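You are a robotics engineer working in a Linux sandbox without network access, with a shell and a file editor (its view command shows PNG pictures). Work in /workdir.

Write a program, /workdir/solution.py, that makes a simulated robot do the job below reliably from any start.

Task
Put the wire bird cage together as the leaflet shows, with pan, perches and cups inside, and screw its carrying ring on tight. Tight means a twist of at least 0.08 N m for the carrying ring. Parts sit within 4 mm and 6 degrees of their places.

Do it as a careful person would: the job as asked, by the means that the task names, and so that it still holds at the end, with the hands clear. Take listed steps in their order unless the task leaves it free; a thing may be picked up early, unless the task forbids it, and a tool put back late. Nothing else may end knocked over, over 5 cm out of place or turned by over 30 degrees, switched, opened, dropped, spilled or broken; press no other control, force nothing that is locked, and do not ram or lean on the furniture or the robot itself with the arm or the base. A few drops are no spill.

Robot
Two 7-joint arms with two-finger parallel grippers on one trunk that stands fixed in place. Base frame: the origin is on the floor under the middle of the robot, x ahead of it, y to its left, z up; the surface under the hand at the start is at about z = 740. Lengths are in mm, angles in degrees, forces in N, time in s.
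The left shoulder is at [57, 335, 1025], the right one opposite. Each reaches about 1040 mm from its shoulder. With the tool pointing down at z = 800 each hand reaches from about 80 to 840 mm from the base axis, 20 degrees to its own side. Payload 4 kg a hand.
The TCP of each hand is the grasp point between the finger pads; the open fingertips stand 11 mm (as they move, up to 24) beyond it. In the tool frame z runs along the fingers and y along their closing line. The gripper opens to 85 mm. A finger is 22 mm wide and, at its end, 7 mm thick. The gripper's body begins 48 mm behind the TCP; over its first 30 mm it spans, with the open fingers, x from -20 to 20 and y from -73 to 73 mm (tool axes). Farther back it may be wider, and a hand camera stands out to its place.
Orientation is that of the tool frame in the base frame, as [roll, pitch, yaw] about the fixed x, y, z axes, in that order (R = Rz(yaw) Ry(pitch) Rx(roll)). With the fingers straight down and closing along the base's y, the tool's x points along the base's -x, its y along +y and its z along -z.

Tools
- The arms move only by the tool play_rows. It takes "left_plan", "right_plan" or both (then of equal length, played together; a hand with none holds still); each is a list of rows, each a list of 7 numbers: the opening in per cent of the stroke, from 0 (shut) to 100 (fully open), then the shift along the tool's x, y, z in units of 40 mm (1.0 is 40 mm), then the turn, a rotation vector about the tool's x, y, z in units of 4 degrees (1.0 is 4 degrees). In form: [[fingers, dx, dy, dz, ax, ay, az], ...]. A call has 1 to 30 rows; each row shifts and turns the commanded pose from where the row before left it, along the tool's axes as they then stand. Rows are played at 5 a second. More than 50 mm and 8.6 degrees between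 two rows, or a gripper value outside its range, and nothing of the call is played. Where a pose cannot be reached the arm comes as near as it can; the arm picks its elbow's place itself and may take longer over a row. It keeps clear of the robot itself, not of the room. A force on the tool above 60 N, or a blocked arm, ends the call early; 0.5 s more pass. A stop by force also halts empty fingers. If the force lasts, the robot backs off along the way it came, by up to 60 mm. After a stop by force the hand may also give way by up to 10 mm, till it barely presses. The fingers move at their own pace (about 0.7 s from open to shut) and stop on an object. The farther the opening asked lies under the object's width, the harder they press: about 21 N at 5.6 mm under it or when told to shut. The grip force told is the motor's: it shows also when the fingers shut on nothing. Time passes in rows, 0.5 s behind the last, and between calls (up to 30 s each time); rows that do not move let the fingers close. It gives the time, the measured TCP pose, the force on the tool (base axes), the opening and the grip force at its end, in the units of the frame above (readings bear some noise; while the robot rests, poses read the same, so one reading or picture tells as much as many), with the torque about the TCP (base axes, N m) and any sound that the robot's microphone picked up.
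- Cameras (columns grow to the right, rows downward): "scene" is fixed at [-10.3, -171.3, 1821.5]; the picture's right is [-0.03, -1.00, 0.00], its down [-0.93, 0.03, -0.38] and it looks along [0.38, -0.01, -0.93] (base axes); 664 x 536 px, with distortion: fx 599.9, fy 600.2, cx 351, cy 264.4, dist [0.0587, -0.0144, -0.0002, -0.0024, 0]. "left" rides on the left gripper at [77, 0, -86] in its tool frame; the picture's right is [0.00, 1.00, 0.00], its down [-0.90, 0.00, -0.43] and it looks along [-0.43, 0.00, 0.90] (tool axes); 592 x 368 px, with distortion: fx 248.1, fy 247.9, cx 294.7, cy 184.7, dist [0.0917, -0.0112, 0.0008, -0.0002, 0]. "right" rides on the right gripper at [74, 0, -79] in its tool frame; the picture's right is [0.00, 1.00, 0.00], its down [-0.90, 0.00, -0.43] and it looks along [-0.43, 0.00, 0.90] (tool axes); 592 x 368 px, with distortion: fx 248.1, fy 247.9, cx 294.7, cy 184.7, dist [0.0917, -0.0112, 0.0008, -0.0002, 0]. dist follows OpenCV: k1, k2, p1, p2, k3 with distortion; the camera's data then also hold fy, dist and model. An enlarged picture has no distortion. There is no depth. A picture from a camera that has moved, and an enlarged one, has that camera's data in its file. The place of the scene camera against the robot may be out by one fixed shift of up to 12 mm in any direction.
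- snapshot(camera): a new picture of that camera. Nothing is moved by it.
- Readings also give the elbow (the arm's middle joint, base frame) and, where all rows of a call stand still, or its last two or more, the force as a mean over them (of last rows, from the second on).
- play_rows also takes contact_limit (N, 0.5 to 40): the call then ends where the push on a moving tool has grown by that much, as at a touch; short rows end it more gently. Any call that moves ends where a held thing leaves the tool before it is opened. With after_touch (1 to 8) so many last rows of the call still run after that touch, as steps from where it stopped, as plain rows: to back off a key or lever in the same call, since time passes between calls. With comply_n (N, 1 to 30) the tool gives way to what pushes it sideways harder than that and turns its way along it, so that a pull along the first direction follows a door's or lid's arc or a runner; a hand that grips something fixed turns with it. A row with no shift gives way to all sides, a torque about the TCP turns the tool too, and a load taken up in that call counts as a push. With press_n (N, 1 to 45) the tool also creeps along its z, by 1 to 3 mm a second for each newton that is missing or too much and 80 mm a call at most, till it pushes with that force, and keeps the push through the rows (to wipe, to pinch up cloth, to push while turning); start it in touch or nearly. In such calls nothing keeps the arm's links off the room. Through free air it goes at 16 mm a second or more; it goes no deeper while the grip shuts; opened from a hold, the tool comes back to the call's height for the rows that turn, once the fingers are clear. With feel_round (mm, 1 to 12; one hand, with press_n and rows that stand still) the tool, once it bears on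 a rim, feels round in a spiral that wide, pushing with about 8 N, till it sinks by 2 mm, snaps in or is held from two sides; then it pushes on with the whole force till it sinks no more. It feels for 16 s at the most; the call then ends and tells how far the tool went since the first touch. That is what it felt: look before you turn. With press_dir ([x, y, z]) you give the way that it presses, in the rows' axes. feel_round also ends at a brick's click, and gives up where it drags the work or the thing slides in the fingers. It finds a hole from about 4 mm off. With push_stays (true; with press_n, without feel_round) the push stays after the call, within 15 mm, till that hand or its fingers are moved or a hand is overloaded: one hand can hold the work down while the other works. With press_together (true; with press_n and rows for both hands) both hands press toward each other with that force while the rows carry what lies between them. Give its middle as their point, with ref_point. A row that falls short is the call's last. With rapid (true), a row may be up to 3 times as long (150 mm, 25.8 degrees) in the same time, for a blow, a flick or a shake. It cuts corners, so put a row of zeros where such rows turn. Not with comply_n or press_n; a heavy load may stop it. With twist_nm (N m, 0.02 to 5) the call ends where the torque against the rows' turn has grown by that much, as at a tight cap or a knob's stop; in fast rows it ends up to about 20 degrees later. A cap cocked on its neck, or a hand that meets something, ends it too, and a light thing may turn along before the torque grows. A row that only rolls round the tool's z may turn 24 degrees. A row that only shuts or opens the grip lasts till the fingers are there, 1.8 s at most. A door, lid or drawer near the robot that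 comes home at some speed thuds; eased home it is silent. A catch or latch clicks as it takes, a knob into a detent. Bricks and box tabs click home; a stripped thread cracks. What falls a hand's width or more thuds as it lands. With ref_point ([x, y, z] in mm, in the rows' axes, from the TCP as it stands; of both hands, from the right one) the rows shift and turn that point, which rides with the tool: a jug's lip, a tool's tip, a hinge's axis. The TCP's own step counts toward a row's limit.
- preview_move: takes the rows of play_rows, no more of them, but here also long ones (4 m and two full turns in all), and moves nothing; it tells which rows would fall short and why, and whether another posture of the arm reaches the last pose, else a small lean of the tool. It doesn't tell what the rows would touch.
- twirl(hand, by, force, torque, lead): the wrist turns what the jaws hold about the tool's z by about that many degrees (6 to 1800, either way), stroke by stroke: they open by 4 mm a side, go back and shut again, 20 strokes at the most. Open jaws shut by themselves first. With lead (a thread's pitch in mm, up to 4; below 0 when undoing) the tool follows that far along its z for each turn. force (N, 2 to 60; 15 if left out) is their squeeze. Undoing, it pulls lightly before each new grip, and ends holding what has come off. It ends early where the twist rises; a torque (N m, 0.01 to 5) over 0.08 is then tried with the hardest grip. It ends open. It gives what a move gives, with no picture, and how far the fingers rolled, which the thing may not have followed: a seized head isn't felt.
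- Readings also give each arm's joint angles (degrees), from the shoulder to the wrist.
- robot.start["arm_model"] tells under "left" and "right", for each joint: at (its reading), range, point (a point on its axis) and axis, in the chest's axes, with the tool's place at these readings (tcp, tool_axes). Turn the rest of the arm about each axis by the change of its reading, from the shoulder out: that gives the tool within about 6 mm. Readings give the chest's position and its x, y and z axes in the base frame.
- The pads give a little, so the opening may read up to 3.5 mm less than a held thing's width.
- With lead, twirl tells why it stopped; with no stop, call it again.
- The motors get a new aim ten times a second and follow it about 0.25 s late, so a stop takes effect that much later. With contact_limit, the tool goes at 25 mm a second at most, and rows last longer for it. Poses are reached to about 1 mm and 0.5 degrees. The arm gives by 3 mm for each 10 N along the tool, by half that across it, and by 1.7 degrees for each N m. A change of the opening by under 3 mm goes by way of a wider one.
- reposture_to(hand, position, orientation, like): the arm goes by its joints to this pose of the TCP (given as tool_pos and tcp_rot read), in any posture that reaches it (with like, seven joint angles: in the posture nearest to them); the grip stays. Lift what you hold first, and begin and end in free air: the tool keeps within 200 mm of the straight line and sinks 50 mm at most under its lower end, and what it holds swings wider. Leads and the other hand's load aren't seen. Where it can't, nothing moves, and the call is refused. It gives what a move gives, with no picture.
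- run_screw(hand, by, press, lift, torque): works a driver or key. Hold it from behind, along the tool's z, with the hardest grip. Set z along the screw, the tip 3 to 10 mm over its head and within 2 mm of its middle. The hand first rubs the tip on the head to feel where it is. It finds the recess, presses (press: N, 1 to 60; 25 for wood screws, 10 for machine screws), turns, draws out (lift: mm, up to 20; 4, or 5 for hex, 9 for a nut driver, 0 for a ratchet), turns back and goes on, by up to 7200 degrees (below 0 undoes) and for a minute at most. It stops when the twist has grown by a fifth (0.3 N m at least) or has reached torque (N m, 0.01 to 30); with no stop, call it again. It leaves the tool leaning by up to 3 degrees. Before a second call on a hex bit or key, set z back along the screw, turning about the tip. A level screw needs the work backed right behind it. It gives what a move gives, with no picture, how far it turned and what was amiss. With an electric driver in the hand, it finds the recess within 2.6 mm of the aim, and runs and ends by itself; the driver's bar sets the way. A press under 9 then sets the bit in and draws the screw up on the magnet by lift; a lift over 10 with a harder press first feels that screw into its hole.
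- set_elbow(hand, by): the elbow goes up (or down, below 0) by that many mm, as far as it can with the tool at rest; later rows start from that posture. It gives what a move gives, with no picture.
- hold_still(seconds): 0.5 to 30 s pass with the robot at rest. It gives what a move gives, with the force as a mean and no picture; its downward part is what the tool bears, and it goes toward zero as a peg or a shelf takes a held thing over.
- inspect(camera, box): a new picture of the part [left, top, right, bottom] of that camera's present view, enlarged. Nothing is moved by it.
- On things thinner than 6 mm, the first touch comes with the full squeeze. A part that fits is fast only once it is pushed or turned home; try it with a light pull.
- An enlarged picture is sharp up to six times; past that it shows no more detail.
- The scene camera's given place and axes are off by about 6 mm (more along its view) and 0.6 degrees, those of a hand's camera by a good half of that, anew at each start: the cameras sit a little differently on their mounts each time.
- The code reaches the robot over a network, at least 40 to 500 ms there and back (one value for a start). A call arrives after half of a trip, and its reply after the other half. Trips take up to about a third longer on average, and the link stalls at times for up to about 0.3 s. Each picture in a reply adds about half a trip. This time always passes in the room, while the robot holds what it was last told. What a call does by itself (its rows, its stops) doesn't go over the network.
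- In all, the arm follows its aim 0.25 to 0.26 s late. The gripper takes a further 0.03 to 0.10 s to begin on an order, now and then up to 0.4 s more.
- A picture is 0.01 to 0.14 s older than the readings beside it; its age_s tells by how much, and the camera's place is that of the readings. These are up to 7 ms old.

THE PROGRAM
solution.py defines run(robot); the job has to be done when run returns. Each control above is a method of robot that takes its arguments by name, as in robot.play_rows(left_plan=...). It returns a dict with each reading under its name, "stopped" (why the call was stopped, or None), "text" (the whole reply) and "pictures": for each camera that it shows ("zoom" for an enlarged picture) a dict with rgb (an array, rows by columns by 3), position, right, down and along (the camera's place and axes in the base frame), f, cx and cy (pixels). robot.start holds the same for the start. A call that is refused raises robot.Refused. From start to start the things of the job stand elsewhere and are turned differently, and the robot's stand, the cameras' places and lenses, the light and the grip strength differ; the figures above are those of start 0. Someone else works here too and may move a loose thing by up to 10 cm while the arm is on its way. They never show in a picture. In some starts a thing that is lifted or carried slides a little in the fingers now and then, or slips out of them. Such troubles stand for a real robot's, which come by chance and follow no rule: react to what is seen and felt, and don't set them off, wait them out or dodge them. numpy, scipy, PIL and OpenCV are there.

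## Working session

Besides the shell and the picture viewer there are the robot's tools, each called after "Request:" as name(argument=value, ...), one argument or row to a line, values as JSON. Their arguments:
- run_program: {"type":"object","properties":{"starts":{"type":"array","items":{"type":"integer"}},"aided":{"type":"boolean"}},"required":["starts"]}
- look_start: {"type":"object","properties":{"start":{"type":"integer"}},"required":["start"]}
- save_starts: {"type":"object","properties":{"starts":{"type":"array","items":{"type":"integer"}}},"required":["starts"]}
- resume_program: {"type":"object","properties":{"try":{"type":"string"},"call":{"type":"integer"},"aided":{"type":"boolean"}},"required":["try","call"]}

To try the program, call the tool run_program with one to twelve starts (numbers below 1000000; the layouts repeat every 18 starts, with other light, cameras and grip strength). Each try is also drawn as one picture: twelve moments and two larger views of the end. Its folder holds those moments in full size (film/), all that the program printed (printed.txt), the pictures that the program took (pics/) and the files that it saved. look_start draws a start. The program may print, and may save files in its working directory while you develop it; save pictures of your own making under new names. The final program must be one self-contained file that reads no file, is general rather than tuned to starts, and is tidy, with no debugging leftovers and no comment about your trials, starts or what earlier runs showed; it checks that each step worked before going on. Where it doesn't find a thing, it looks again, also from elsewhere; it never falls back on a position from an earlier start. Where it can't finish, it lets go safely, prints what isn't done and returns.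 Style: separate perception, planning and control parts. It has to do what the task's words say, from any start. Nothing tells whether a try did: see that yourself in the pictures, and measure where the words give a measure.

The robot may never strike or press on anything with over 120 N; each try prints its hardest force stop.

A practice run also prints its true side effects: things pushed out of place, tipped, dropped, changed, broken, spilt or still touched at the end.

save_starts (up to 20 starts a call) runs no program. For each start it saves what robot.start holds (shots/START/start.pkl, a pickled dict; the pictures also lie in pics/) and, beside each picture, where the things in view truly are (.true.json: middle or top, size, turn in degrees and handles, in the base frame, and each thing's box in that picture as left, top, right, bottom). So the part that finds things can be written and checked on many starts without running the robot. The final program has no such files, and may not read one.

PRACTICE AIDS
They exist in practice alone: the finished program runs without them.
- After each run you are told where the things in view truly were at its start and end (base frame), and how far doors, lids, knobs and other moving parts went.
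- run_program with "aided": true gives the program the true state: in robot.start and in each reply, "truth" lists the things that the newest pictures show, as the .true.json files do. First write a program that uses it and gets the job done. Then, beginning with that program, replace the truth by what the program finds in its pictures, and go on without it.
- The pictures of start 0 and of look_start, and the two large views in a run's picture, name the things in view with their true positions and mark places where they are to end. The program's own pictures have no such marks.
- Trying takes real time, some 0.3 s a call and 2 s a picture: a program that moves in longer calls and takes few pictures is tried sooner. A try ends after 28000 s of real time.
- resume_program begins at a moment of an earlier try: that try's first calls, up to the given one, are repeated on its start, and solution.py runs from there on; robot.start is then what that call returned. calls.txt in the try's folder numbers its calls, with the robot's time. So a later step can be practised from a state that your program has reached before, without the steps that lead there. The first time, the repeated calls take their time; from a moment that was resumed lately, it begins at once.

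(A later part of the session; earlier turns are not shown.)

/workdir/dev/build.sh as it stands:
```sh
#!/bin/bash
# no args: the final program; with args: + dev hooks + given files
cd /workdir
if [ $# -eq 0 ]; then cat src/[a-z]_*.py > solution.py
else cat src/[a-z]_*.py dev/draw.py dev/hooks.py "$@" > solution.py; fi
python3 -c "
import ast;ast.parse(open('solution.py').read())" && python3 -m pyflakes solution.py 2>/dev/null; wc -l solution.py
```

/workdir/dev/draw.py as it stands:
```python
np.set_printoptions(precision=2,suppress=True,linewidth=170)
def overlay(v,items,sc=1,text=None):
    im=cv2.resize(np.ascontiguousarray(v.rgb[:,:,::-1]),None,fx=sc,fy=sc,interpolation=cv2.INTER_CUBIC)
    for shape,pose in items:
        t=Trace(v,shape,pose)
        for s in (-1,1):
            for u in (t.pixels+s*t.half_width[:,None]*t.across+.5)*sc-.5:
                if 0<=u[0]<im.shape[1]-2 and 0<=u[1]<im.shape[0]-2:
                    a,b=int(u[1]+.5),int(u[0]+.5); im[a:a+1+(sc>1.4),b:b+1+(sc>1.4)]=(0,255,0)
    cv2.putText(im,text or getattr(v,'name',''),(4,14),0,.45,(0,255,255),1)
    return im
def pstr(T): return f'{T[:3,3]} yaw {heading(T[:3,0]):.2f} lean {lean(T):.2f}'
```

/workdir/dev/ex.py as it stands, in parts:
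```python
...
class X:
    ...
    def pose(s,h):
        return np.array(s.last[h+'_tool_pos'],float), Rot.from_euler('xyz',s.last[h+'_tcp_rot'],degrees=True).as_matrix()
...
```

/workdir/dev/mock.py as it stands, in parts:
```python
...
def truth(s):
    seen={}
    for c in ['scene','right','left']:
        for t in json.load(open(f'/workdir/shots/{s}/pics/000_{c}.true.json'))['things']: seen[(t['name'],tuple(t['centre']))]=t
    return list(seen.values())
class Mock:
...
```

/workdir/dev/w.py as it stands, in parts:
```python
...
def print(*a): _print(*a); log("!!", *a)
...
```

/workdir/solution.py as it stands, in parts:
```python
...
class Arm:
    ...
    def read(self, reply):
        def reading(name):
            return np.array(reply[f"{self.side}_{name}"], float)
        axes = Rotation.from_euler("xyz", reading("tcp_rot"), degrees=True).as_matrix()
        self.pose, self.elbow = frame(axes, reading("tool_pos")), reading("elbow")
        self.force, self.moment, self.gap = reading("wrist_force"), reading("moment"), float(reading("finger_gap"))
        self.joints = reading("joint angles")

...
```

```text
    print(traceback.format_exc())
    ~~~~~^^^^^^^^^^^^^^^^^^^^^^^^
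  File "solution.py", line 2086, in print
    def print(*a): _print(*a); log("!!", *a)
                               ~~~^^^^^^^^^^
  File "solution.py", line 2032, in log
    def log(*a): print(*a, file=_log)
                 ~~~~~^^^^^^^^^^^^^^^
TypeError: print() got an unexpected keyword argument 'file'

start 39: the program crashed; ended at 0 s after 0 calls; force stops 0; side effects: none; picture: runs/025_start39/film.png
truly, at the start (base frame, mm): cage base middle [395.0, -168.0, 818.0], turned -164.0 degrees; tin pan middle [351.0, -469.0, 758.0], turned -93.0 degrees; cage roof middle [568.0, -618.0, 789.0], turned 61.0 degrees; long cage wall middle [563.0, 176.0, 819.0], turned -89.0 degrees; long cage wall middle [493.0, 175.0, 819.0], turned -89.0 degrees; ringed cage wall middle [415.0, 174.0, 817.0], turned -89.0 degrees; cage door wall middle [319.0, 173.0, 819.0], turned -89.0 degrees; wooden perch middle [351.0, 66.0, 764.0], turned -89.0 degrees; blue feed cup middle [299.0, -640.0, 765.0], turned 13.0 degrees; wooden perch middle [352.0, 23.0, 764.0], turned -89.0 degrees; blue feed cup middle [380.0, -673.0, 756.0], turned 34.0 degrees; carrying ring middle [226.0, -453.0, 765.0], turned -89.0 degrees; parts board middle [430.0, 139.0, 755.0], turned -89.0 degrees; leaflet middle [754.0, -180.0, 873.0], turned -95.0 degrees
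truly, at the end (base frame, mm): cage base middle [395.0, -168.0, 818.0], turned -164.0 degrees; tin pan middle [351.0, -469.0, 758.0], turned -93.0 degrees; cage roof middle [568.0, -618.0, 789.0], turned 61.0 degrees; long cage wall middle [563.0, 176.0, 819.0], turned -89.0 degrees; long cage wall middle [493.0, 175.0, 819.0], turned -89.0 degrees; ringed cage wall middle [415.0, 174.0, 817.0], turned -89.0 degrees; cage door wall middle [319.0, 173.0, 819.0], turned -89.0 degrees; wooden perch middle [351.0, 66.0, 764.0], turned -89.0 degrees; blue feed cup middle [299.0, -640.0, 765.0], turned 13.0 degrees; wooden perch middle [352.0, 23.0, 764.0], turned -89.0 degrees; blue feed cup middle [380.0, -673.0, 756.0], turned 34.0 degrees; carrying ring middle [226.0, -453.0, 765.0], turned -89.0 degrees; parts board middle [430.0, 139.0, 755.0], turned -89.0 degrees; leaflet middle [754.0, -180.0, 873.0], turned -95.0 degrees
Traceback (most recent call last):
  File "solution.py", line 2109, in run
    try: _run(Spy(robot))
         ~~~~^^^^^^^^^^^^
  File "solution.py", line 2009, in run
    job.assemble()
    ~~~~~~~~~~~~^^
  File "solution.py", line 1984, in assemble
    arm.calibrate()
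    ~~~~~~~~~~~~~^^
  File "solution.py", line 2091, in outer
    log(f">> {name}", *[x.name if isinstance(x, Thing) else "" for x in a], f"cpu {time.process_time():.0f}")
    ~~~^^^^^^^^^^^^^^^^^^^^^^^^^^^^^^^^^^^^^^^^^^^^^^^^^^^^^^^^^^^^^^^^^^^^^^^^^^^^^^^^^^^^^^^^^^^^^^^^^^^^^^
  File "solution.py", line 2032, in log
    def log(*a): print(*a, file=_log)
                 ~~~~~^^^^^^^^^^^^^^^
TypeError: print() got an unexpected keyword argument 'file'

Traceback (most recent call last):
  File "solution.py", line 2109, in run
    try: _run(Spy(robot))
         ~~~~^^^^^^^^^^^^
  File "solution.py", line 2009, in run
    job.assemble()
    ~~~~~~~~~~~~^^
  File "solution.py", line 1984, in assemble
    arm.calibrate()
    ~~~~~~~~~~~~~^^
  File "solution.py", line 2091, in outer
    log(f">> {name}", *[x.name if isinstance(x, Thing) else "" for x in a], f"cpu {time.process_time():.0f}")
    ~~~^^^^^^^^^^^^^^^^^^^^^^^^^^^^^^^^^^^^^^^^^^^^^^^^^^^^^^^^^^^^^^^^^^^^^^^^^^^^^^^^^^^^^^^^^^^^^^^^^^^^^^
  File "solution.py", line 2032, in log
    def log(*a): print(*a, file=_log)
                 ~~~~~^^^^^^^^^^^^^^^
TypeError: print() got an unexpected keyword argument 'file'

During handling of the above exception, another exception occurred:

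Traceback (most recent call last):
  File "solution.py", line 2111, in run
    print(traceback.format_exc())
    ~~~~~^^^^^^^^^^^^^^^^^^^^^^^^
  File "solution.py", line 2086, in print
    def print(*a): _print(*a); log("!!", *a)
                               ~~~^^^^^^^^^^
  File "solution.py", line 2032, in log
    def log(*a): print(*a, file=_log)
                 ~~~~~^^^^^^^^^^^^^^^
TypeError: print() got an unexpected keyword argument 'file'

start 40: the program crashed; ended at 0 s after 0 calls; force stops 0; side effects: none; picture: runs/025_start40/film.png
truly, at the start (base frame, mm): cage base middle [543.0, -194.0, 818.0], turned -175.0 degrees; tin pan middle [330.0, -371.0, 758.0], turned 91.0 degrees; cage roof middle [632.0, -503.0, 791.0], turned 169.0 degrees; long cage wall middle [609.0, 117.0, 819.0], turned -99.0 degrees; long cage wall middle [540.0, 127.0, 819.0], turned -99.0 degrees; ringed cage wall middle [463.0, 139.0, 817.0], turned -99.0 degrees; cage door wall middle [368.0, 153.0, 819.0], turned -99.0 degrees; wooden perch middle [382.0, 43.0, 764.0], turned -99.0 degrees; blue feed cup middle [289.0, -601.0, 757.0], turned 91.0 degrees; wooden perch middle [376.0, 0.0, 764.0], turned -99.0 degrees; blue feed cup middle [601.0, -697.0, 756.0], turned -79.0 degrees; carrying ring middle [388.0, -723.0, 765.0], turned 158.0 degrees; parts board middle [472.0, 102.0, 755.0], turned -99.0 degrees; parts board middle [475.0, -470.0, 744.0], turned -90.0 degrees
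truly, at the end (base frame, mm): cage base middle [543.0, -194.0, 818.0], turned -175.0 degrees; tin pan middle [330.0, -371.0, 758.0], turned 91.0 degrees; cage roof middle [632.0, -503.0, 791.0], turned 169.0 degrees; long cage wall middle [609.0, 117.0, 819.0], turned -99.0 degrees; long cage wall middle [540.0, 127.0, 819.0], turned -99.0 degrees; ringed cage wall middle [463.0, 139.0, 817.0], turned -99.0 degrees; cage door wall middle [368.0, 153.0, 819.0], turned -99.0 degrees; wooden perch middle [382.0, 43.0, 764.0], turned -99.0 degrees; blue feed cup middle [289.0, -601.0, 757.0], turned 91.0 degrees; wooden perch middle [376.0, 0.0, 764.0], turned -99.0 degrees; blue feed cup middle [601.0, -697.0, 756.0], turned -79.0 degrees; carrying ring middle [388.0, -723.0, 765.0], turned 158.0 degrees; parts board middle [472.0, 102.0, 755.0], turned -99.0 degrees; parts board middle [475.0, -470.0, 744.0], turned -90.0 degrees
Traceback (most recent call last):
  File "solution.py", line 2109, in run
    try: _run(Spy(robot))
         ~~~~^^^^^^^^^^^^
  File "solution.py", line 2009, in run
    job.assemble()
    ~~~~~~~~~~~~^^
  File "solution.py", line 1984, in assemble
    arm.calibrate()
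    ~~~~~~~~~~~~~^^
  File "solution.py", line 2091, in outer
    log(f">> {name}", *[x.name if isinstance(x, Thing) else "" for x in a], f"cpu {time.process_time():.0f}")
    ~~~^^^^^^^^^^^^^^^^^^^^^^^^^^^^^^^^^^^^^^^^^^^^^^^^^^^^^^^^^^^^^^^^^^^^^^^^^^^^^^^^^^^^^^^^^^^^^^^^^^^^^^
  File "solution.py", line 2032, in log
    def log(*a): print(*a, file=_log)
                 ~~~~~^^^^^^^^^^^^^^^
TypeError: print() got an unexpected keyword argument 'file'

Traceback (most recent call last):
  File "solution.py", line 2109, in run
    try: _run(Spy(robot))
         ~~~~^^^^^^^^^^^^
  File "solution.py", line 2009, in run
    job.assemble()
    ~~~~~~~~~~~~^^
  File "solution.py", line 1984, in assemble
    arm.calibrate()
    ~~~~~~~~~~~~~^^
  File "solution.py", line 2091, in outer
    log(f">> {name}", *[x.name if isinstance(x, Thing) else "" for x in a], f"cpu {time.process_time():.0f}")
    ~~~^^^^^^^^^^^^^^^^^^^^^^^^^^^^^^^^^^^^^^^^^^^^^^^^^^^^^^^^^^^^^^^^^^^^^^^^^^^^^^^^^^^^^^^^^^^^^^^^^^^^^^
  File "solution.py", line 2032, in log
    def log(*a): print(*a, file=_log)
                 ~~~~~^^^^^^^^^^^^^^^
TypeError: print() got an unexpected keyword argument 'file'

During handling of the above exception, another exception occurred:

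Traceback (most recent call last):
  File "solution.py", line 2111, in run
    print(traceback.format_exc())
    ~~~~~^^^^^^^^^^^^^^^^^^^^^^^^
  File "solution.py", line 2086, in print
    def print(*a): _print(*a); log("!!", *a)
                               ~~~^^^^^^^^^^
  File "solution.py", line 2032, in log
    def log(*a): print(*a, file=_log)
                 ~~~~~^^^^^^^^^^^^^^^
TypeError: print() got an unexpected keyword argument 'file'

start 41: the program crashed; ended at 0 s after 0 calls; force stops 0; side effects: none; picture: runs/025_start41/film.png
truly, at the start (base frame, mm): cage base middle [579.0, -27.0, 818.0], turned 179.0 degrees; tin pan middle [419.0, -378.0, 758.0], turned -86.0 degrees; cage roof middle [592.0, -376.0, 791.0], turned -86.0 degrees; long cage wall middle [652.0, 283.0, 819.0], turned -87.0 degrees; long cage wall middle [582.0, 280.0, 819.0], turned -87.0 degrees; ringed cage wall middle [504.0, 276.0, 817.0], turned -87.0 degrees; cage door wall middle [408.0, 271.0, 819.0], turned -87.0 degrees; wooden perch middle [444.0, 165.0, 764.0], turned -87.0 degrees; blue feed cup middle [518.0, -616.0, 756.0], turned -161.0 degrees; wooden perch middle [446.0, 122.0, 764.0], turned -87.0 degrees; blue feed cup middle [699.0, -592.0, 756.0], turned 70.0 degrees; carrying ring middle [545.0, -548.0, 774.0], turned -105.0 degrees; parts board middle [520.0, 241.0, 755.0], turned -87.0 degrees
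truly, at the end (base frame, mm): cage base middle [579.0, -27.0, 818.0], turned 179.0 degrees; tin pan middle [419.0, -378.0, 758.0], turned -86.0 degrees; cage roof middle [592.0, -376.0, 791.0], turned -86.0 degrees; long cage wall middle [652.0, 283.0, 819.0], turned -87.0 degrees; long cage wall middle [582.0, 280.0, 819.0], turned -87.0 degrees; ringed cage wall middle [504.0, 276.0, 817.0], turned -87.0 degrees; cage door wall middle [408.0, 271.0, 819.0], turned -87.0 degrees; wooden perch middle [444.0, 165.0, 764.0], turned -87.0 degrees; blue feed cup middle [518.0, -616.0, 756.0], turned -161.0 degrees; wooden perch middle [446.0, 122.0, 764.0], turned -87.0 degrees; blue feed cup middle [699.0, -592.0, 756.0], turned 70.0 degrees; carrying ring middle [545.0, -548.0, 774.0], turned -105.0 degrees; parts board middle [520.0, 241.0, 755.0], turned -87.0 degrees
Traceback (most recent call last):
  File "solution.py", line 2109, in run
    try: _run(Spy(robot))
         ~~~~^^^^^^^^^^^^
  File "solution.py", line 2009, in run
    job.assemble()
    ~~~~~~~~~~~~^^
  File "solution.py", line 1984, in assemble
    arm.calibrate()
    ~~~~~~~~~~~~~^^
  File "solution.py", line 2091, in outer
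    log(f">> {name}", *[x.name if isinstance(x, Thing) else "" for x in a], f"cpu {time.process_time():.0f}")
    ~~~^^^^^^^^^^^^^^^^^^^^^^^^^^^^^^^^^^^^^^^^^^^^^^^^^^^^^^^^^^^^^^^^^^^^^^^^^^^^^^^^^^^^^^^^^^^^^^^^^^^^^^
  File "solution.py", line 2032, in log
    def log(*a): print(*a, file=_log)
                 ~~~~~^^^^^^^^^^^^^^^
TypeError: print() got an unexpected keyword argument 'file'

Traceback (most recent call last):
  File "solution.py", line 2109, in run
    try: _run(Spy(robot))
         ~~~~^^^^^^^^^^^^
  File "solution.py", line 2009, in run
    job.assemble()
    ~~~~~~~~~~~~^^
  File "solution.py", line 1984, in assemble
    arm.calibrate()
    ~~~~~~~~~~~~~^^
  File "solution.py", line 2091, in outer
    log(f">> {name}", *[x.name if isinstance(x, Thing) else "" for x in a], f"cpu {time.process_time():.0f}")
    ~~~^^^^^^^^^^^^^^^^^^^^^^^^^^^^^^^^^^^^^^^^^^^^^^^^^^^^^^^^^^^^^^^^^^^^^^^^^^^^^^^^^^^^^^^^^^^^^^^^^^^^^^
  File "solution.py", line 2032, in log
    def log(*a): print(*a, file=_log)
                 ~~~~~^^^^^^^^^^^^^^^
TypeError: print() got an unexpected keyword argument 'file'

During handling of the above exception, another exception occurred:

Traceback (most recent call last):
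  File "solution.py", line 2111, in run
    print(traceback.format_exc())
    ~~~~~^^^^^^^^^^^^^^^^^^^^^^^^
  File "solution.py", line 2086, in print
    def print(*a): _print(*a); log("!!", *a)
                               ~~~^^^^^^^^^^
  File "solution.py", line 2032, in log
    def log(*a): print(*a, file=_log)
                 ~~~~~^^^^^^^^^^^^^^^
TypeError: print() got an unexpected keyword argument 'file'

start 42: the program crashed; ended at 0 s after 0 calls; force stops 0; side effects: none; picture: runs/025_start42/film.png
truly, at the start (base frame, mm): cage base middle [349.0, -173.0, 818.0], turned -105.0 degrees; tin pan middle [327.0, -435.0, 758.0], turned -90.0 degrees; cage roof middle [500.0, -445.0, 791.0], turned -90.0 degrees; long cage wall middle [553.0, 155.0, 819.0], turned -91.0 degrees; long cage wall middle [483.0, 156.0, 819.0], turned -91.0 degrees; ringed cage wall middle [405.0, 158.0, 817.0], turned -91.0 degrees; cage door wall middle [309.0, 160.0, 819.0], turned -91.0 degrees; wooden perch middle [336.0, 53.0, 764.0], turned -91.0 degrees; blue feed cup middle [528.0, -719.0, 756.0], turned 165.0 degrees; wooden perch middle [335.0, 10.0, 764.0], turned -91.0 degrees; blue feed cup middle [339.0, -567.0, 765.0], turned -153.0 degrees; carrying ring middle [374.0, -673.0, 765.0], turned 14.0 degrees; parts board middle [418.0, 123.0, 755.0], turned -91.0 degrees; leaflet middle [774.0, -126.0, 873.0], turned -78.0 degrees; parts board middle [425.0, -470.0, 744.0], turned -90.0 degrees
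truly, at the end (base frame, mm): cage base middle [349.0, -173.0, 818.0], turned -105.0 degrees; tin pan middle [327.0, -435.0, 758.0], turned -90.0 degrees; cage roof middle [500.0, -445.0, 791.0], turned -90.0 degrees; long cage wall middle [553.0, 155.0, 819.0], turned -91.0 degrees; long cage wall middle [483.0, 156.0, 819.0], turned -91.0 degrees; ringed cage wall middle [405.0, 158.0, 817.0], turned -91.0 degrees; cage door wall middle [309.0, 160.0, 819.0], turned -91.0 degrees; wooden perch middle [336.0, 53.0, 764.0], turned -91.0 degrees; blue feed cup middle [528.0, -719.0, 756.0], turned 165.0 degrees; wooden perch middle [335.0, 10.0, 764.0], turned -91.0 degrees; blue feed cup middle [339.0, -567.0, 765.0], turned -153.0 degrees; carrying ring middle [374.0, -673.0, 765.0], turned 14.0 degrees; parts board middle [418.0, 123.0, 755.0], turned -91.0 degrees; leaflet middle [774.0, -126.0, 873.0], turned -78.0 degrees; parts board middle [425.0, -470.0, 744.0], turned -90.0 degrees
Traceback (most recent call last):
  File "solution.py", line 2109, in run
    try: _run(Spy(robot))
         ~~~~^^^^^^^^^^^^
  File "solution.py", line 2009, in run
    job.assemble()
    ~~~~~~~~~~~~^^
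  File "solution.py", line 1984, in assemble
    arm.calibrate()
    ~~~~~~~~~~~~~^^
  File "solution.py", line 2091, in outer
    log(f">> {name}", *[x.name if isinstance(x, Thing) else "" for x in a], f"cpu {time.process_time():.0f}")
    ~~~^^^^^^^^^^^^^^^^^^^^^^^^^^^^^^^^^^^^^^^^^^^^^^^^^^^^^^^^^^^^^^^^^^^^^^^^^^^^^^^^^^^^^^^^^^^^^^^^^^^^^^
  File "solution.py", line 2032, in log
    def log(*a): print(*a, file=_log)
                 ~~~~~^^^^^^^^^^^^^^^
TypeError: print() got an unexpected keyword argument 'file'

Traceback (most recent call last):
  File "solution.py", line 2109, in run
    try: _run(Spy(robot))
         ~~~~^^^^^^^^^^^^
  File "solution.py", line 2009, in run
    job.assemble()
    ~~~~~~~~~~~~^^
  File "solution.py", line 1984, in assemble
    arm.calibrate()
    ~~~~~~~~~~~~~^^
  File "solution.py", line 2091, in outer
    log(f">> {name}", *[x.name if isinstance(x, Thing) else "" for x in a], f"cpu {time.process_time():.0f}")
    ~~~^^^^^^^^^^^^^^^^^^^^^^^^^^^^^^^^^^^^^^^^^^^^^^^^^^^^^^^^^^^^^^^^^^^^^^^^^^^^^^^^^^^^^^^^^^^^^^^^^^^^^^
  File "solution.py", line 2032, in log
    def log(*a): print(*a, file=_log)
                 ~~~~~^^^^^^^^^^^^^^^
TypeError: print() got an unexpected keyword argument 'file'

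During handling of the above exception, another exception occurred:

Traceback (most recent call last):
  File "solution.py", line 2111, in run
    print(traceback.format_exc())
    ~~~~~^^^^^^^^^^^^^^^^^^^^^^^^
  File "solution.py", line 2086, in print
    def print(*a): _print(*a); log("!!", *a)
                               ~~~^^^^^^^^^^
  File "solution.py", line 2032, in log
    def log(*a): print(*a, file=_log)
                 ~~~~~^^^^^^^^^^^^^^^
TypeError: print() got an unexpected keyword argument 'file'

start 43: the program crashed; ended at 0 s after 0 calls; force stops 0; side effects: none; picture: runs/025_start43/film.png
truly, at the start (base frame, mm): cage base middle [380.0, -169.0, 818.0], turned -163.0 degrees; tin pan middle [351.0, -429.0, 758.0], turned -90.0 degrees; cage roof middle [524.0, -440.0, 791.0], turned -90.0 degrees; long cage wall middle [576.0, 152.0, 819.0], turned -95.0 degrees; long cage wall middle [506.0, 158.0, 819.0], turned -95.0 degrees; ringed cage wall middle [428.0, 165.0, 817.0], turned -95.0 degrees; cage door wall middle [333.0, 173.0, 819.0], turned -95.0 degrees; wooden perch middle [354.0, 64.0, 764.0], turned -95.0 degrees; blue feed cup middle [380.0, -574.0, 765.0], turned -91.0 degrees; wooden perch middle [350.0, 21.0, 764.0], turned -95.0 degrees; blue feed cup middle [442.0, -687.0, 756.0], turned 127.0 degrees; carrying ring middle [435.0, -647.0, 756.0], turned 28.0 degrees; parts board middle [440.0, 129.0, 755.0], turned -95.0 degrees; leaflet middle [769.0, -205.0, 873.0], turned -89.0 degrees; parts board middle [449.0, -464.0, 744.0], turned -90.0 degrees
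truly, at the end (base frame, mm): cage base middle [380.0, -169.0, 818.0], turned -163.0 degrees; tin pan middle [351.0, -429.0, 758.0], turned -90.0 degrees; cage roof middle [524.0, -440.0, 791.0], turned -90.0 degrees; long cage wall middle [576.0, 152.0, 819.0], turned -95.0 degrees; long cage wall middle [506.0, 158.0, 819.0], turned -95.0 degrees; ringed cage wall middle [428.0, 165.0, 817.0], turned -95.0 degrees; cage door wall middle [333.0, 173.0, 819.0], turned -95.0 degrees; wooden perch middle [354.0, 64.0, 764.0], turned -95.0 degrees; blue feed cup middle [380.0, -574.0, 765.0], turned -91.0 degrees; wooden perch middle [350.0, 21.0, 764.0], turned -95.0 degrees; blue feed cup middle [442.0, -687.0, 756.0], turned 127.0 degrees; carrying ring middle [435.0, -647.0, 756.0], turned 28.0 degrees; parts board middle [440.0, 129.0, 755.0], turned -95.0 degrees; leaflet middle [769.0, -205.0, 873.0], turned -89.0 degrees; parts board middle [449.0, -464.0, 744.0], turned -90.0 degrees
Traceback (most recent call last):
  File "solution.py", line 2109, in run
    try: _run(Spy(robot))
         ~~~~^^^^^^^^^^^^
  File "solution.py", line 2009, in run
    job.assemble()
    ~~~~~~~~~~~~^^
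  File "solution.py", line 1984, in assemble
    arm.calibrate()
    ~~~~~~~~~~~~~^^
  File "solution.py", line 2091, in outer
    log(f">> {name}", *[x.name if isinstance(x, Thing) else "" for x in a], f"cpu {time.process_time():.0f}")
    ~~~^^^^^^^^^^^^^^^^^^^^^^^^^^^^^^^^^^^^^^^^^^^^^^^^^^^^^^^^^^^^^^^^^^^^^^^^^^^^^^^^^^^^^^^^^^^^^^^^^^^^^^
  File "solution.py", line 2032, in log
    def log(*a): print(*a, file=_log)
                 ~~~~~^^^^^^^^^^^^^^^
TypeError: print() got an unexpected keyword argument 'file'

Traceback (most recent call last):
  File "solution.py", line 2109, in run
    try: _run(Spy(robot))
         ~~~~^^^^^^^^^^^^
  File "solution.py", line 2009, in run
    job.assemble()
    ~~~~~~~~~~~~^^
  File "solution.py", line 1984, in assemble
    arm.calibrate()
    ~~~~~~~~~~~~~^^
  File "solution.py", line 2091, in outer
    log(f">> {name}", *[x.name if isinstance(x, Thing) else "" for x in a], f"cpu {time.process_time():.0f}")
    ~~~^^^^^^^^^^^^^^^^^^^^^^^^^^^^^^^^^^^^^^^^^^^^^^^^^^^^^^^^^^^^^^^^^^^^^^^^^^^^^^^^^^^^^^^^^^^^^^^^^^^^^^
  File "solution.py", line 2032, in log
    def log(*a): print(*a, file=_log)
                 ~~~~~^^^^^^^^^^^^^^^
TypeError: print() got an unexpected keyword argument 'file'

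During handling of the above exception, another exception occurred:

Traceback (most recent call last):
  File "solution.py", line 2111, in run
    print(traceback.format_exc())
    ~~~~~^^^^^^^^^^^^^^^^^^^^^^^^
  File "solution.py", line 2086, in print
    def print(*a): _print(*a); log("!!", *a)
                               ~~~^^^^^^^^^^
  File "solution.py", line 2032, in log
    def log(*a): print(*a, file=_log)
                 ~~~~~^^^^^^^^^^^^^^^
TypeError: print() got an unexpected keyword argument 'file'

start 44: the program crashed; ended at 0 s after 0 calls; force stops 0; side effects: none; picture: runs/025_start44/film.png
truly, at the start (base frame, mm): cage base middle [463.0, -165.0, 818.0], turned 169.0 degrees; tin pan middle [346.0, -440.0, 758.0], turned -93.0 degrees; cage roof middle [518.0, -460.0, 791.0], turned -93.0 degrees; long cage wall middle [551.0, 177.0, 819.0], turned -82.0 degrees; long cage wall middle [481.0, 168.0, 819.0], turned -82.0 degrees; ringed cage wall middle [404.0, 158.0, 817.0], turned -82.0 degrees; cage door wall middle [309.0, 145.0, 819.0], turned -82.0 degrees; wooden perch middle [353.0, 43.0, 764.0], turned -82.0 degrees; blue feed cup middle [245.0, -566.0, 756.0], turned -23.0 degrees; wooden perch middle [358.0, 0.0, 764.0], turned -82.0 degrees; blue feed cup middle [387.0, -648.0, 756.0], turned 55.0 degrees; carrying ring middle [436.0, -706.0, 765.0], turned 39.0 degrees; parts board middle [423.0, 125.0, 755.0], turned -82.0 degrees; leaflet middle [770.0, -184.0, 873.0], turned -95.0 degrees; parts board middle [442.0, -481.0, 744.0], turned -93.0 degrees
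truly, at the end (base frame, mm): cage base middle [463.0, -165.0, 818.0], turned 169.0 degrees; tin pan middle [346.0, -440.0, 758.0], turned -93.0 degrees; cage roof middle [518.0, -460.0, 791.0], turned -93.0 degrees; long cage wall middle [551.0, 177.0, 819.0], turned -82.0 degrees; long cage wall middle [481.0, 168.0, 819.0], turned -82.0 degrees; ringed cage wall middle [404.0, 158.0, 817.0], turned -82.0 degrees; cage door wall middle [309.0, 145.0, 819.0], turned -82.0 degrees; wooden perch middle [353.0, 43.0, 764.0], turned -82.0 degrees; blue feed cup middle [245.0, -566.0, 756.0], turned -23.0 degrees; wooden perch middle [358.0, 0.0, 764.0], turned -82.0 degrees; blue feed cup middle [387.0, -648.0, 756.0], turned 55.0 degrees; carrying ring middle [436.0, -706.0, 765.0], turned 39.0 degrees; parts board middle [423.0, 125.0, 755.0], turned -82.0 degrees; leaflet middle [770.0, -184.0, 873.0], turned -95.0 degrees; parts board middle [442.0, -481.0, 744.0], turned -93.0 degrees
Traceback (most recent call last):
  File "solution.py", line 2109, in run
    try: _run(Spy(robot))
         ~~~~^^^^^^^^^^^^
  File "solution.py", line 2009, in run
    job.assemble()
    ~~~~~~~~~~~~^^
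  File "solution.py", line 1984, in assemble
    arm.calibrate()
    ~~~~~~~~~~~~~^^
  File "solution.py", line 2091, in outer
    log(f">> {name}", *[x.name if isinstance(x, Thing) else "" for x in a], f"cpu {time.process_time():.0f}")
    ~~~^^^^^^^^^^^^^^^^^^^^^^^^^^^^^^^^^^^^^^^^^^^^^^^^^^^^^^^^^^^^^^^^^^^^^^^^^^^^^^^^^^^^^^^^^^^^^^^^^^^^^^
  File "solution.py", line 2032, in log
    def log(*a): print(*a, file=_log)
                 ~~~~~^^^^^^^^^^^^^^^
TypeError: print() got an unexpected keyword argument 'file'

Traceback (most recent call last):
  File "solution.py", line 2109, in run
    try: _run(Spy(robot))
         ~~~~^^^^^^^^^^^^
  File "solution.py", line 2009, in run
    job.assemble()
    ~~~~~~~~~~~~^^
  File "solution.py", line 1984, in assemble
    arm.calibrate()
    ~~~~~~~~~~~~~^^
  File "solution.py", line 2091, in outer
    log(f">> {name}", *[x.name if isinstance(x, Thing) else "" for x in a], f"cpu {time.process_time():.0f}")
    ~~~^^^^^^^^^^^^^^^^^^^^^^^^^^^^^^^^^^^^^^^^^^^^^^^^^^^^^^^^^^^^^^^^^^^^^^^^^^^^^^^^^^^^^^^^^^^^^^^^^^^^^^
  File "solution.py", line 2032, in log
    def log(*a): print(*a, file=_log)
                 ~~~~~^^^^^^^^^^^^^^^
TypeError: print() got an unexpected keyword argument 'file'

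During handling of the above exception, another exception occurred:

Traceback (most recent call last):
  File "solution.py", line 2111, in run
    print(traceback.format_exc())
    ~~~~~^^^^^^^^^^^^^^^^^^^^^^^^
  File "solution.py", line 2086, in print
    def print(*a): _print(*a); log("!!", *a)
                               ~~~^^^^^^^^^^
  File "solution.py", line 2032, in log
    def log(*a): print(*a, file=_log)
                 ~~~~~^^^^^^^^^^^^^^^
TypeError: print() got an unexpected keyword argument 'file'

start 45: the program crashed; ended at 0 s after 0 calls; force stops 0; side effects: none; picture: runs/025_start45/film.png
truly, at the start (base frame, mm): cage base middle [540.0, -184.0, 818.0], turned 83.0 degrees; tin pan middle [379.0, -446.0, 758.0], turned -91.0 degrees; cage roof middle [552.0, -459.0, 791.0], turned -91.0 degrees; long cage wall middle [623.0, 141.0, 819.0], turned -95.0 degrees; long cage wall middle [553.0, 146.0, 819.0], turned -95.0 degrees; ringed cage wall middle [475.0, 153.0, 817.0], turned -95.0 degrees; cage door wall middle [380.0, 160.0, 819.0], turned -95.0 degrees; wooden perch middle [401.0, 51.0, 764.0], turned -95.0 degrees; blue feed cup middle [282.0, -580.0, 757.0], turned -123.0 degrees; wooden perch middle [398.0, 8.0, 764.0], turned -95.0 degrees; blue feed cup middle [348.0, -680.0, 756.0], turned 152.0 degrees; carrying ring middle [535.0, -624.0, 774.0], turned -177.0 degrees; parts board middle [487.0, 117.0, 755.0], turned -95.0 degrees; parts board middle [476.0, -483.0, 744.0], turned -91.0 degrees; leaflet middle [825.0, -177.0, 873.0], turned -90.0 degrees
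truly, at the end (base frame, mm): cage base middle [540.0, -184.0, 818.0], turned 83.0 degrees; tin pan middle [379.0, -446.0, 758.0], turned -91.0 degrees; cage roof middle [552.0, -459.0, 791.0], turned -91.0 degrees; long cage wall middle [623.0, 141.0, 819.0], turned -95.0 degrees; long cage wall middle [553.0, 146.0, 819.0], turned -95.0 degrees; ringed cage wall middle [475.0, 153.0, 817.0], turned -95.0 degrees; cage door wall middle [380.0, 160.0, 819.0], turned -95.0 degrees; wooden perch middle [401.0, 51.0, 764.0], turned -95.0 degrees; blue feed cup middle [282.0, -580.0, 757.0], turned -123.0 degrees; wooden perch middle [398.0, 8.0, 764.0], turned -95.0 degrees; blue feed cup middle [348.0, -680.0, 756.0], turned 152.0 degrees; carrying ring middle [535.0, -624.0, 774.0], turned -177.0 degrees; parts board middle [487.0, 117.0, 755.0], turned -95.0 degrees; parts board middle [476.0, -483.0, 744.0], turned -91.0 degrees; leaflet middle [825.0, -177.0, 873.0], turned -90.0 degrees
Traceback (most recent call last):
  File "solution.py", line 2109, in run
    try: _run(Spy(robot))
         ~~~~^^^^^^^^^^^^
  File "solution.py", line 2009, in run
    job.assemble()
    ~~~~~~~~~~~~^^
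  File "solution.py", line 1984, in assemble
    arm.calibrate()
    ~~~~~~~~~~~~~^^
  File "solution.py", line 2091, in outer
    log(f">> {name}", *[x.name if isinstance(x, Thing) else "" for x in a], f"cpu {time.process_time():.0f}")
    ~~~^^^^^^^^^^^^^^^^^^^^^^^^^^^^^^^^^^^^^^^^^^^^^^^^^^^^^^^^^^^^^^^^^^^^^^^^^^^^^^^^^^^^^^^^^^^^^^^^^^^^^^
  File "solution.py", line 2032, in log
    def log(*a): print(*a, file=_log)
                 ~~~~~^^^^^^^^^^^^^^^
TypeError: print() got an unexpected keyword argument 'file'

Traceback (most recent call last):
  File "solution.py", line 2109, in run
    try: _run(Spy(robot))
         ~~~~^^^^^^^^^^^^
  File "solution.py", line 2009, in run
    job.assemble()
    ~~~~~~~~~~~~^^
  File "solution.py", line 1984, in assemble
    arm.calibrate()
    ~~~~~~~~~~~~~^^
  File "solution.py", line 2091, in outer
    log(f">> {name}", *[x.name if isinstance(x, Thing) else "" for x in a], f"cpu {time.process_time():.0f}")
    ~~~^^^^^^^^^^^^^^^^^^^^^^^^^^^^^^^^^^^^^^^^^^^^^^^^^^^^^^^^^^^^^^^^^^^^^^^^^^^^^^^^^^^^^^^^^^^^^^^^^^^^^^
  File "solution.py", line 2032, in log
    def log(*a): print(*a, file=_log)
                 ~~~~~^^^^^^^^^^^^^^^
TypeError: print() got an unexpected keyword argument 'file'

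During handling of the above exception, another exception occurred:

Traceback (most recent call last):
  File "solution.py", line 2111, in run
    print(traceback.format_exc())
    ~~~~~^^^^^^^^^^^^^^^^^^^^^^^^
  File "solution.py", line 2086, in print
    def print(*a): _print(*a); log("!!", *a)
                               ~~~^^^^^^^^^^
  File "solution.py", line 2032, in log
    def log(*a): print(*a, file=_log)
                 ~~~~~^^^^^^^^^^^^^^^
TypeError: print() got an unexpected keyword argument 'file'

start 46: the program crashed; ended at 0 s after 0 calls; force stops 0; side effects: none; picture: runs/025_start46/film.png
truly, at the start (base frame, mm): cage base middle [383.0, -171.0, 818.0], turned 101.0 degrees; tin pan middle [327.0, -435.0, 758.0], turned -90.0 degrees; cage roof middle [500.0, -445.0, 791.0], turned -90.0 degrees; long cage wall middle [562.0, 186.0, 819.0], turned -86.0 degrees; long cage wall middle [492.0, 181.0, 819.0], turned -86.0 degrees; ringed cage wall middle [415.0, 176.0, 817.0], turned -86.0 degrees; cage door wall middle [319.0, 169.0, 819.0], turned -86.0 degrees; wooden perch middle [357.0, 64.0, 764.0], turned -86.0 degrees; blue feed cup middle [535.0, -667.0, 756.0], turned 1.0 degrees; wooden perch middle [360.0, 21.0, 764.0], turned -86.0 degrees; blue feed cup middle [296.0, -601.0, 765.0], turned 61.0 degrees; carrying ring middle [349.0, -690.0, 765.0], turned -48.0 degrees; parts board middle [431.0, 142.0, 755.0], turned -86.0 degrees; leaflet middle [762.0, -196.0, 873.0], turned -100.0 degrees
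truly, at the end (base frame, mm): cage base middle [383.0, -171.0, 818.0], turned 101.0 degrees; tin pan middle [327.0, -435.0, 758.0], turned -90.0 degrees; cage roof middle [500.0, -445.0, 791.0], turned -90.0 degrees; long cage wall middle [562.0, 186.0, 819.0], turned -86.0 degrees; long cage wall middle [492.0, 181.0, 819.0], turned -86.0 degrees; ringed cage wall middle [415.0, 176.0, 817.0], turned -86.0 degrees; cage door wall middle [319.0, 169.0, 819.0], turned -86.0 degrees; wooden perch middle [357.0, 64.0, 764.0], turned -86.0 degrees; blue feed cup middle [535.0, -667.0, 756.0], turned 1.0 degrees; wooden perch middle [360.0, 21.0, 764.0], turned -86.0 degrees; blue feed cup middle [296.0, -601.0, 765.0], turned 61.0 degrees; carrying ring middle [349.0, -690.0, 765.0], turned -48.0 degrees; parts board middle [431.0, 142.0, 755.0], turned -86.0 degrees; leaflet middle [762.0, -196.0, 873.0], turned -100.0 degrees
Traceback (most recent call last):
  File "solution.py", line 2109, in run
    try: _run(Spy(robot))
         ~~~~^^^^^^^^^^^^
  File "solution.py", line 2009, in run
    job.assemble()
    ~~~~~~~~~~~~^^
  File "solution.py", line 1984, in assemble
    arm.calibrate()
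    ~~~~~~~~~~~~~^^
  File "solution.py", line 2091, in outer
    log(f">> {name}", *[x.name if isinstance(x, Thing) else "" for x in a], f"cpu {time.process_time():.0f}")
    ~~~^^^^^^^^^^^^^^^^^^^^^^^^^^^^^^^^^^^^^^^^^^^^^^^^^^^^^^^^^^^^^^^^^^^^^^^^^^^^^^^^^^^^^^^^^^^^^^^^^^^^^^
  File "solution.py", line 2032, in log
    def log(*a): print(*a, file=_log)
                 ~~~~~^^^^^^^^^^^^^^^
TypeError: print() got an unexpected keyword argument 'file'

Traceback (most recent call last):
  File "solution.py", line 2109, in run
    try: _run(Spy(robot))
         ~~~~^^^^^^^^^^^^
  File "solution.py", line 2009, in run
    job.assemble()
    ~~~~~~~~~~~~^^
  File "solution.py", line 1984, in assemble
    arm.calibrate()
    ~~~~~~~~~~~~~^^
  File "solution.py", line 2091, in outer
    log(f">> {name}", *[x.name if isinstance(x, Thing) else "" for x in a], f"cpu {time.process_time():.0f}")
    ~~~^^^^^^^^^^^^^^^^^^^^^^^^^^^^^^^^^^^^^^^^^^^^^^^^^^^^^^^^^^^^^^^^^^^^^^^^^^^^^^^^^^^^^^^^^^^^^^^^^^^^^^
  File "solution.py", line 2032, in log
    def log(*a): print(*a, file=_log)
                 ~~~~~^^^^^^^^^^^^^^^
TypeError: print() got an unexpected keyword argument 'file'

During handling of the above exception, another exception occurred:

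Traceback (most recent call last):
  File "solution.py", line 2111, in run
    print(traceback.format_exc())
    ~~~~~^^^^^^^^^^^^^^^^^^^^^^^^
  File "solution.py", line 2086, in print
    def print(*a): _print(*a); log("!!", *a)
                               ~~~^^^^^^^^^^
  File "solution.py", line 2032, in log
    def log(*a): print(*a, file=_log)
                 ~~~~~^^^^^^^^^^^^^^^
TypeError: print() got an unexpected keyword argument 'file'

start 47: the program crashed; ended at 0 s after 0 calls; force stops 0; side effects: none; picture: runs/025_start47/film.png
truly, at the start (base frame, mm): cage base middle [481.0, -165.0, 818.0], turned 32.0 degrees; tin pan middle [439.0, -465.0, 758.0], turned -84.0 degrees; cage roof middle [612.0, -457.0, 791.0], turned -84.0 degrees; long cage wall middle [660.0, 167.0, 819.0], turned -90.0 degrees; long cage wall middle [590.0, 167.0, 819.0], turned -90.0 degrees; ringed cage wall middle [512.0, 166.0, 817.0], turned -90.0 degrees; cage door wall middle [416.0, 165.0, 819.0], turned -90.0 degrees; wooden perch middle [447.0, 59.0, 764.0], turned -90.0 degrees; blue feed cup middle [659.0, -605.0, 765.0], turned -141.0 degrees; wooden perch middle [447.0, 16.0, 764.0], turned -90.0 degrees; blue feed cup middle [446.0, -642.0, 765.0], turned -160.0 degrees; carrying ring middle [384.0, -700.0, 748.0], turned -171.0 degrees; parts board middle [527.0, 131.0, 755.0], turned -90.0 degrees
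truly, at the end (base frame, mm): cage base middle [481.0, -165.0, 818.0], turned 32.0 degrees; tin pan middle [439.0, -465.0, 758.0], turned -84.0 degrees; cage roof middle [612.0, -457.0, 791.0], turned -84.0 degrees; long cage wall middle [660.0, 167.0, 819.0], turned -90.0 degrees; long cage wall middle [590.0, 167.0, 819.0], turned -90.0 degrees; ringed cage wall middle [512.0, 166.0, 817.0], turned -90.0 degrees; cage door wall middle [416.0, 165.0, 819.0], turned -90.0 degrees; wooden perch middle [447.0, 59.0, 764.0], turned -90.0 degrees; blue feed cup middle [659.0, -605.0, 765.0], turned -141.0 degrees; wooden perch middle [447.0, 16.0, 764.0], turned -90.0 degrees; blue feed cup middle [446.0, -642.0, 765.0], turned -160.0 degrees; carrying ring middle [384.0, -700.0, 748.0], turned -171.0 degrees; parts board middle [527.0, 131.0, 755.0], turned -90.0 degrees
Traceback (most recent call last):
  File "solution.py", line 2109, in run
    try: _run(Spy(robot))
         ~~~~^^^^^^^^^^^^
  File "solution.py", line 2009, in run
    job.assemble()
    ~~~~~~~~~~~~^^
  File "solution.py", line 1984, in assemble
    arm.calibrate()
    ~~~~~~~~~~~~~^^
  File "solution.py", line 2091, in outer
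    log(f">> {name}", *[x.name if isinstance(x, Thing) else "" for x in a], f"cpu {time.process_time():.0f}")
    ~~~^^^^^^^^^^^^^^^^^^^^^^^^^^^^^^^^^^^^^^^^^^^^^^^^^^^^^^^^^^^^^^^^^^^^^^^^^^^^^^^^^^^^^^^^^^^^^^^^^^^^^^
  File "solution.py", line 2032, in log
    def log(*a): print(*a, file=_log)
                 ~~~~~^^^^^^^^^^^^^^^
TypeError: print() got an unexpected keyword argument 'file'

Traceback (most recent call last):
  File "solution.py", line 2109, in run
    try: _run(Spy(robot))
         ~~~~^^^^^^^^^^^^
  File "solution.py", line 2009, in run
    job.assemble()
    ~~~~~~~~~~~~^^
  File "solution.py", line 1984, in assemble
    arm.calibrate()
    ~~~~~~~~~~~~~^^
  File "solution.py", line 2091, in outer
    log(f">> {name}", *[x.name if isinstance(x, Thing) else "" for x in a], f"cpu {time.process_time():.0f}")
    ~~~^^^^^^^^^^^^^^^^^^^^^^^^^^^^^^^^^^^^^^^^^^^^^^^^^^^^^^^^^^^^^^^^^^^^^^^^^^^^^^^^^^^^^^^^^^^^^^^^^^^^^^
  File "solution.py", line 2032, in log
    def log(*a): print(*a, file=_log)
                 ~~~~~^^^^^^^^^^^^^^^
TypeError: print() got an unexpected keyword argument 'file'

During handling of the above exception, another exception occurred:

Traceback (most recent call last):
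  File "solution.py", line 2111, in run
    print(traceback.format_exc())
    ~~~~~^^^^^^^^^^^^^^^^^^^^^^^^
  File "solution.py", line 2086, in print
    def print(*a): _print(*a); log("!!", *a)
                               ~~~^^^^^^^^^^
  File "solution.py", line 2032, in log
    def log(*a): print(*a, file=_log)
                 ~~~~~^^^^^^^^^^^^^^^
TypeError: print() got an unexpected keyword argument 'file'
```

```bash
cd /workdir && sed -i 's/^def log(\*a): print(\*a, file=_log)/def log(*a): _log.write(" ".join(map(str, a)) + "\\n")/' dev/hooks.py && sed -i 's/^        print(traceback.format_exc())/        log("!!", traceback.format_exc()); _print("CRASH", traceback.format_exc()[-300:])/' dev/w.py && cat > dev/smoke.py <<'PYEOF'
# runs the built solution.py against an ideal robot, in a scratch folder
import os, sys, runpy
sys.path.insert(0,'/workdir/dev'); import mock
os.makedirs('/tmp/smoke',exist_ok=True); os.chdir('/tmp/smoke')
G={}; exec(compile(open('/workdir/solution.py').read(),'solution.py','exec'),G)
np=G['np']; n=int(sys.argv[1]) if len(sys.argv)>1 else 1
fake=lambda views,shape,guess,play,others=(): G['Fit'](guess,1.0)
G['_locate' if '_locate' in G else 'locate']=fake
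if 'overlay' in G: G['overlay']=lambda *a,**k: np.zeros((8,8,3),np.uint8)
exec(open('/workdir/dev/xcommon.py').read(),G)
true=G['from_truth'](mock.truth(n))
def spot(views,shape,area,heights,known,count=1):
    c=[t.pose for t in true if t.shape is shape and not any(s is shape and np.linalg.norm(p[:3,3]-t.pose[:3,3])<20 for p,s in known)]
    return c[:1] or [G['level'](800,-150,740,-90)]
G['spot']=spot
Arm=G['Arm']; r=mock.Mock(n)
def _grasp(self,part,width,_g=Arm.grasp): r.width=width; _g(self,part,width)
Arm.grasp=_grasp
def _half(self,_h=G['Handler'].half_turn): self.n=getattr(self,'n',0)+1; _h(self); return self.n>2
G['Handler'].half_turn=_half
def _feel(self, way, force, _f=Arm.feel):
    if force==2.5: _f(self, way*20/32, force); return True
    return _f(self, way, force)
Arm.feel=_feel
r.d['time_s']=0
G['run'](r); print('smoke ended',r.calls,'calls',round(r.t),'s')
PYEOF
dev/build.sh dev/w.py; OMP_NUM_THREADS=1 python3 dev/smoke.py 1 2>&1 | tail; grep -c DONE /tmp/smoke/log.txt
```

```text
2111 solution.py
smoke ended 279 calls 461 s
11
```

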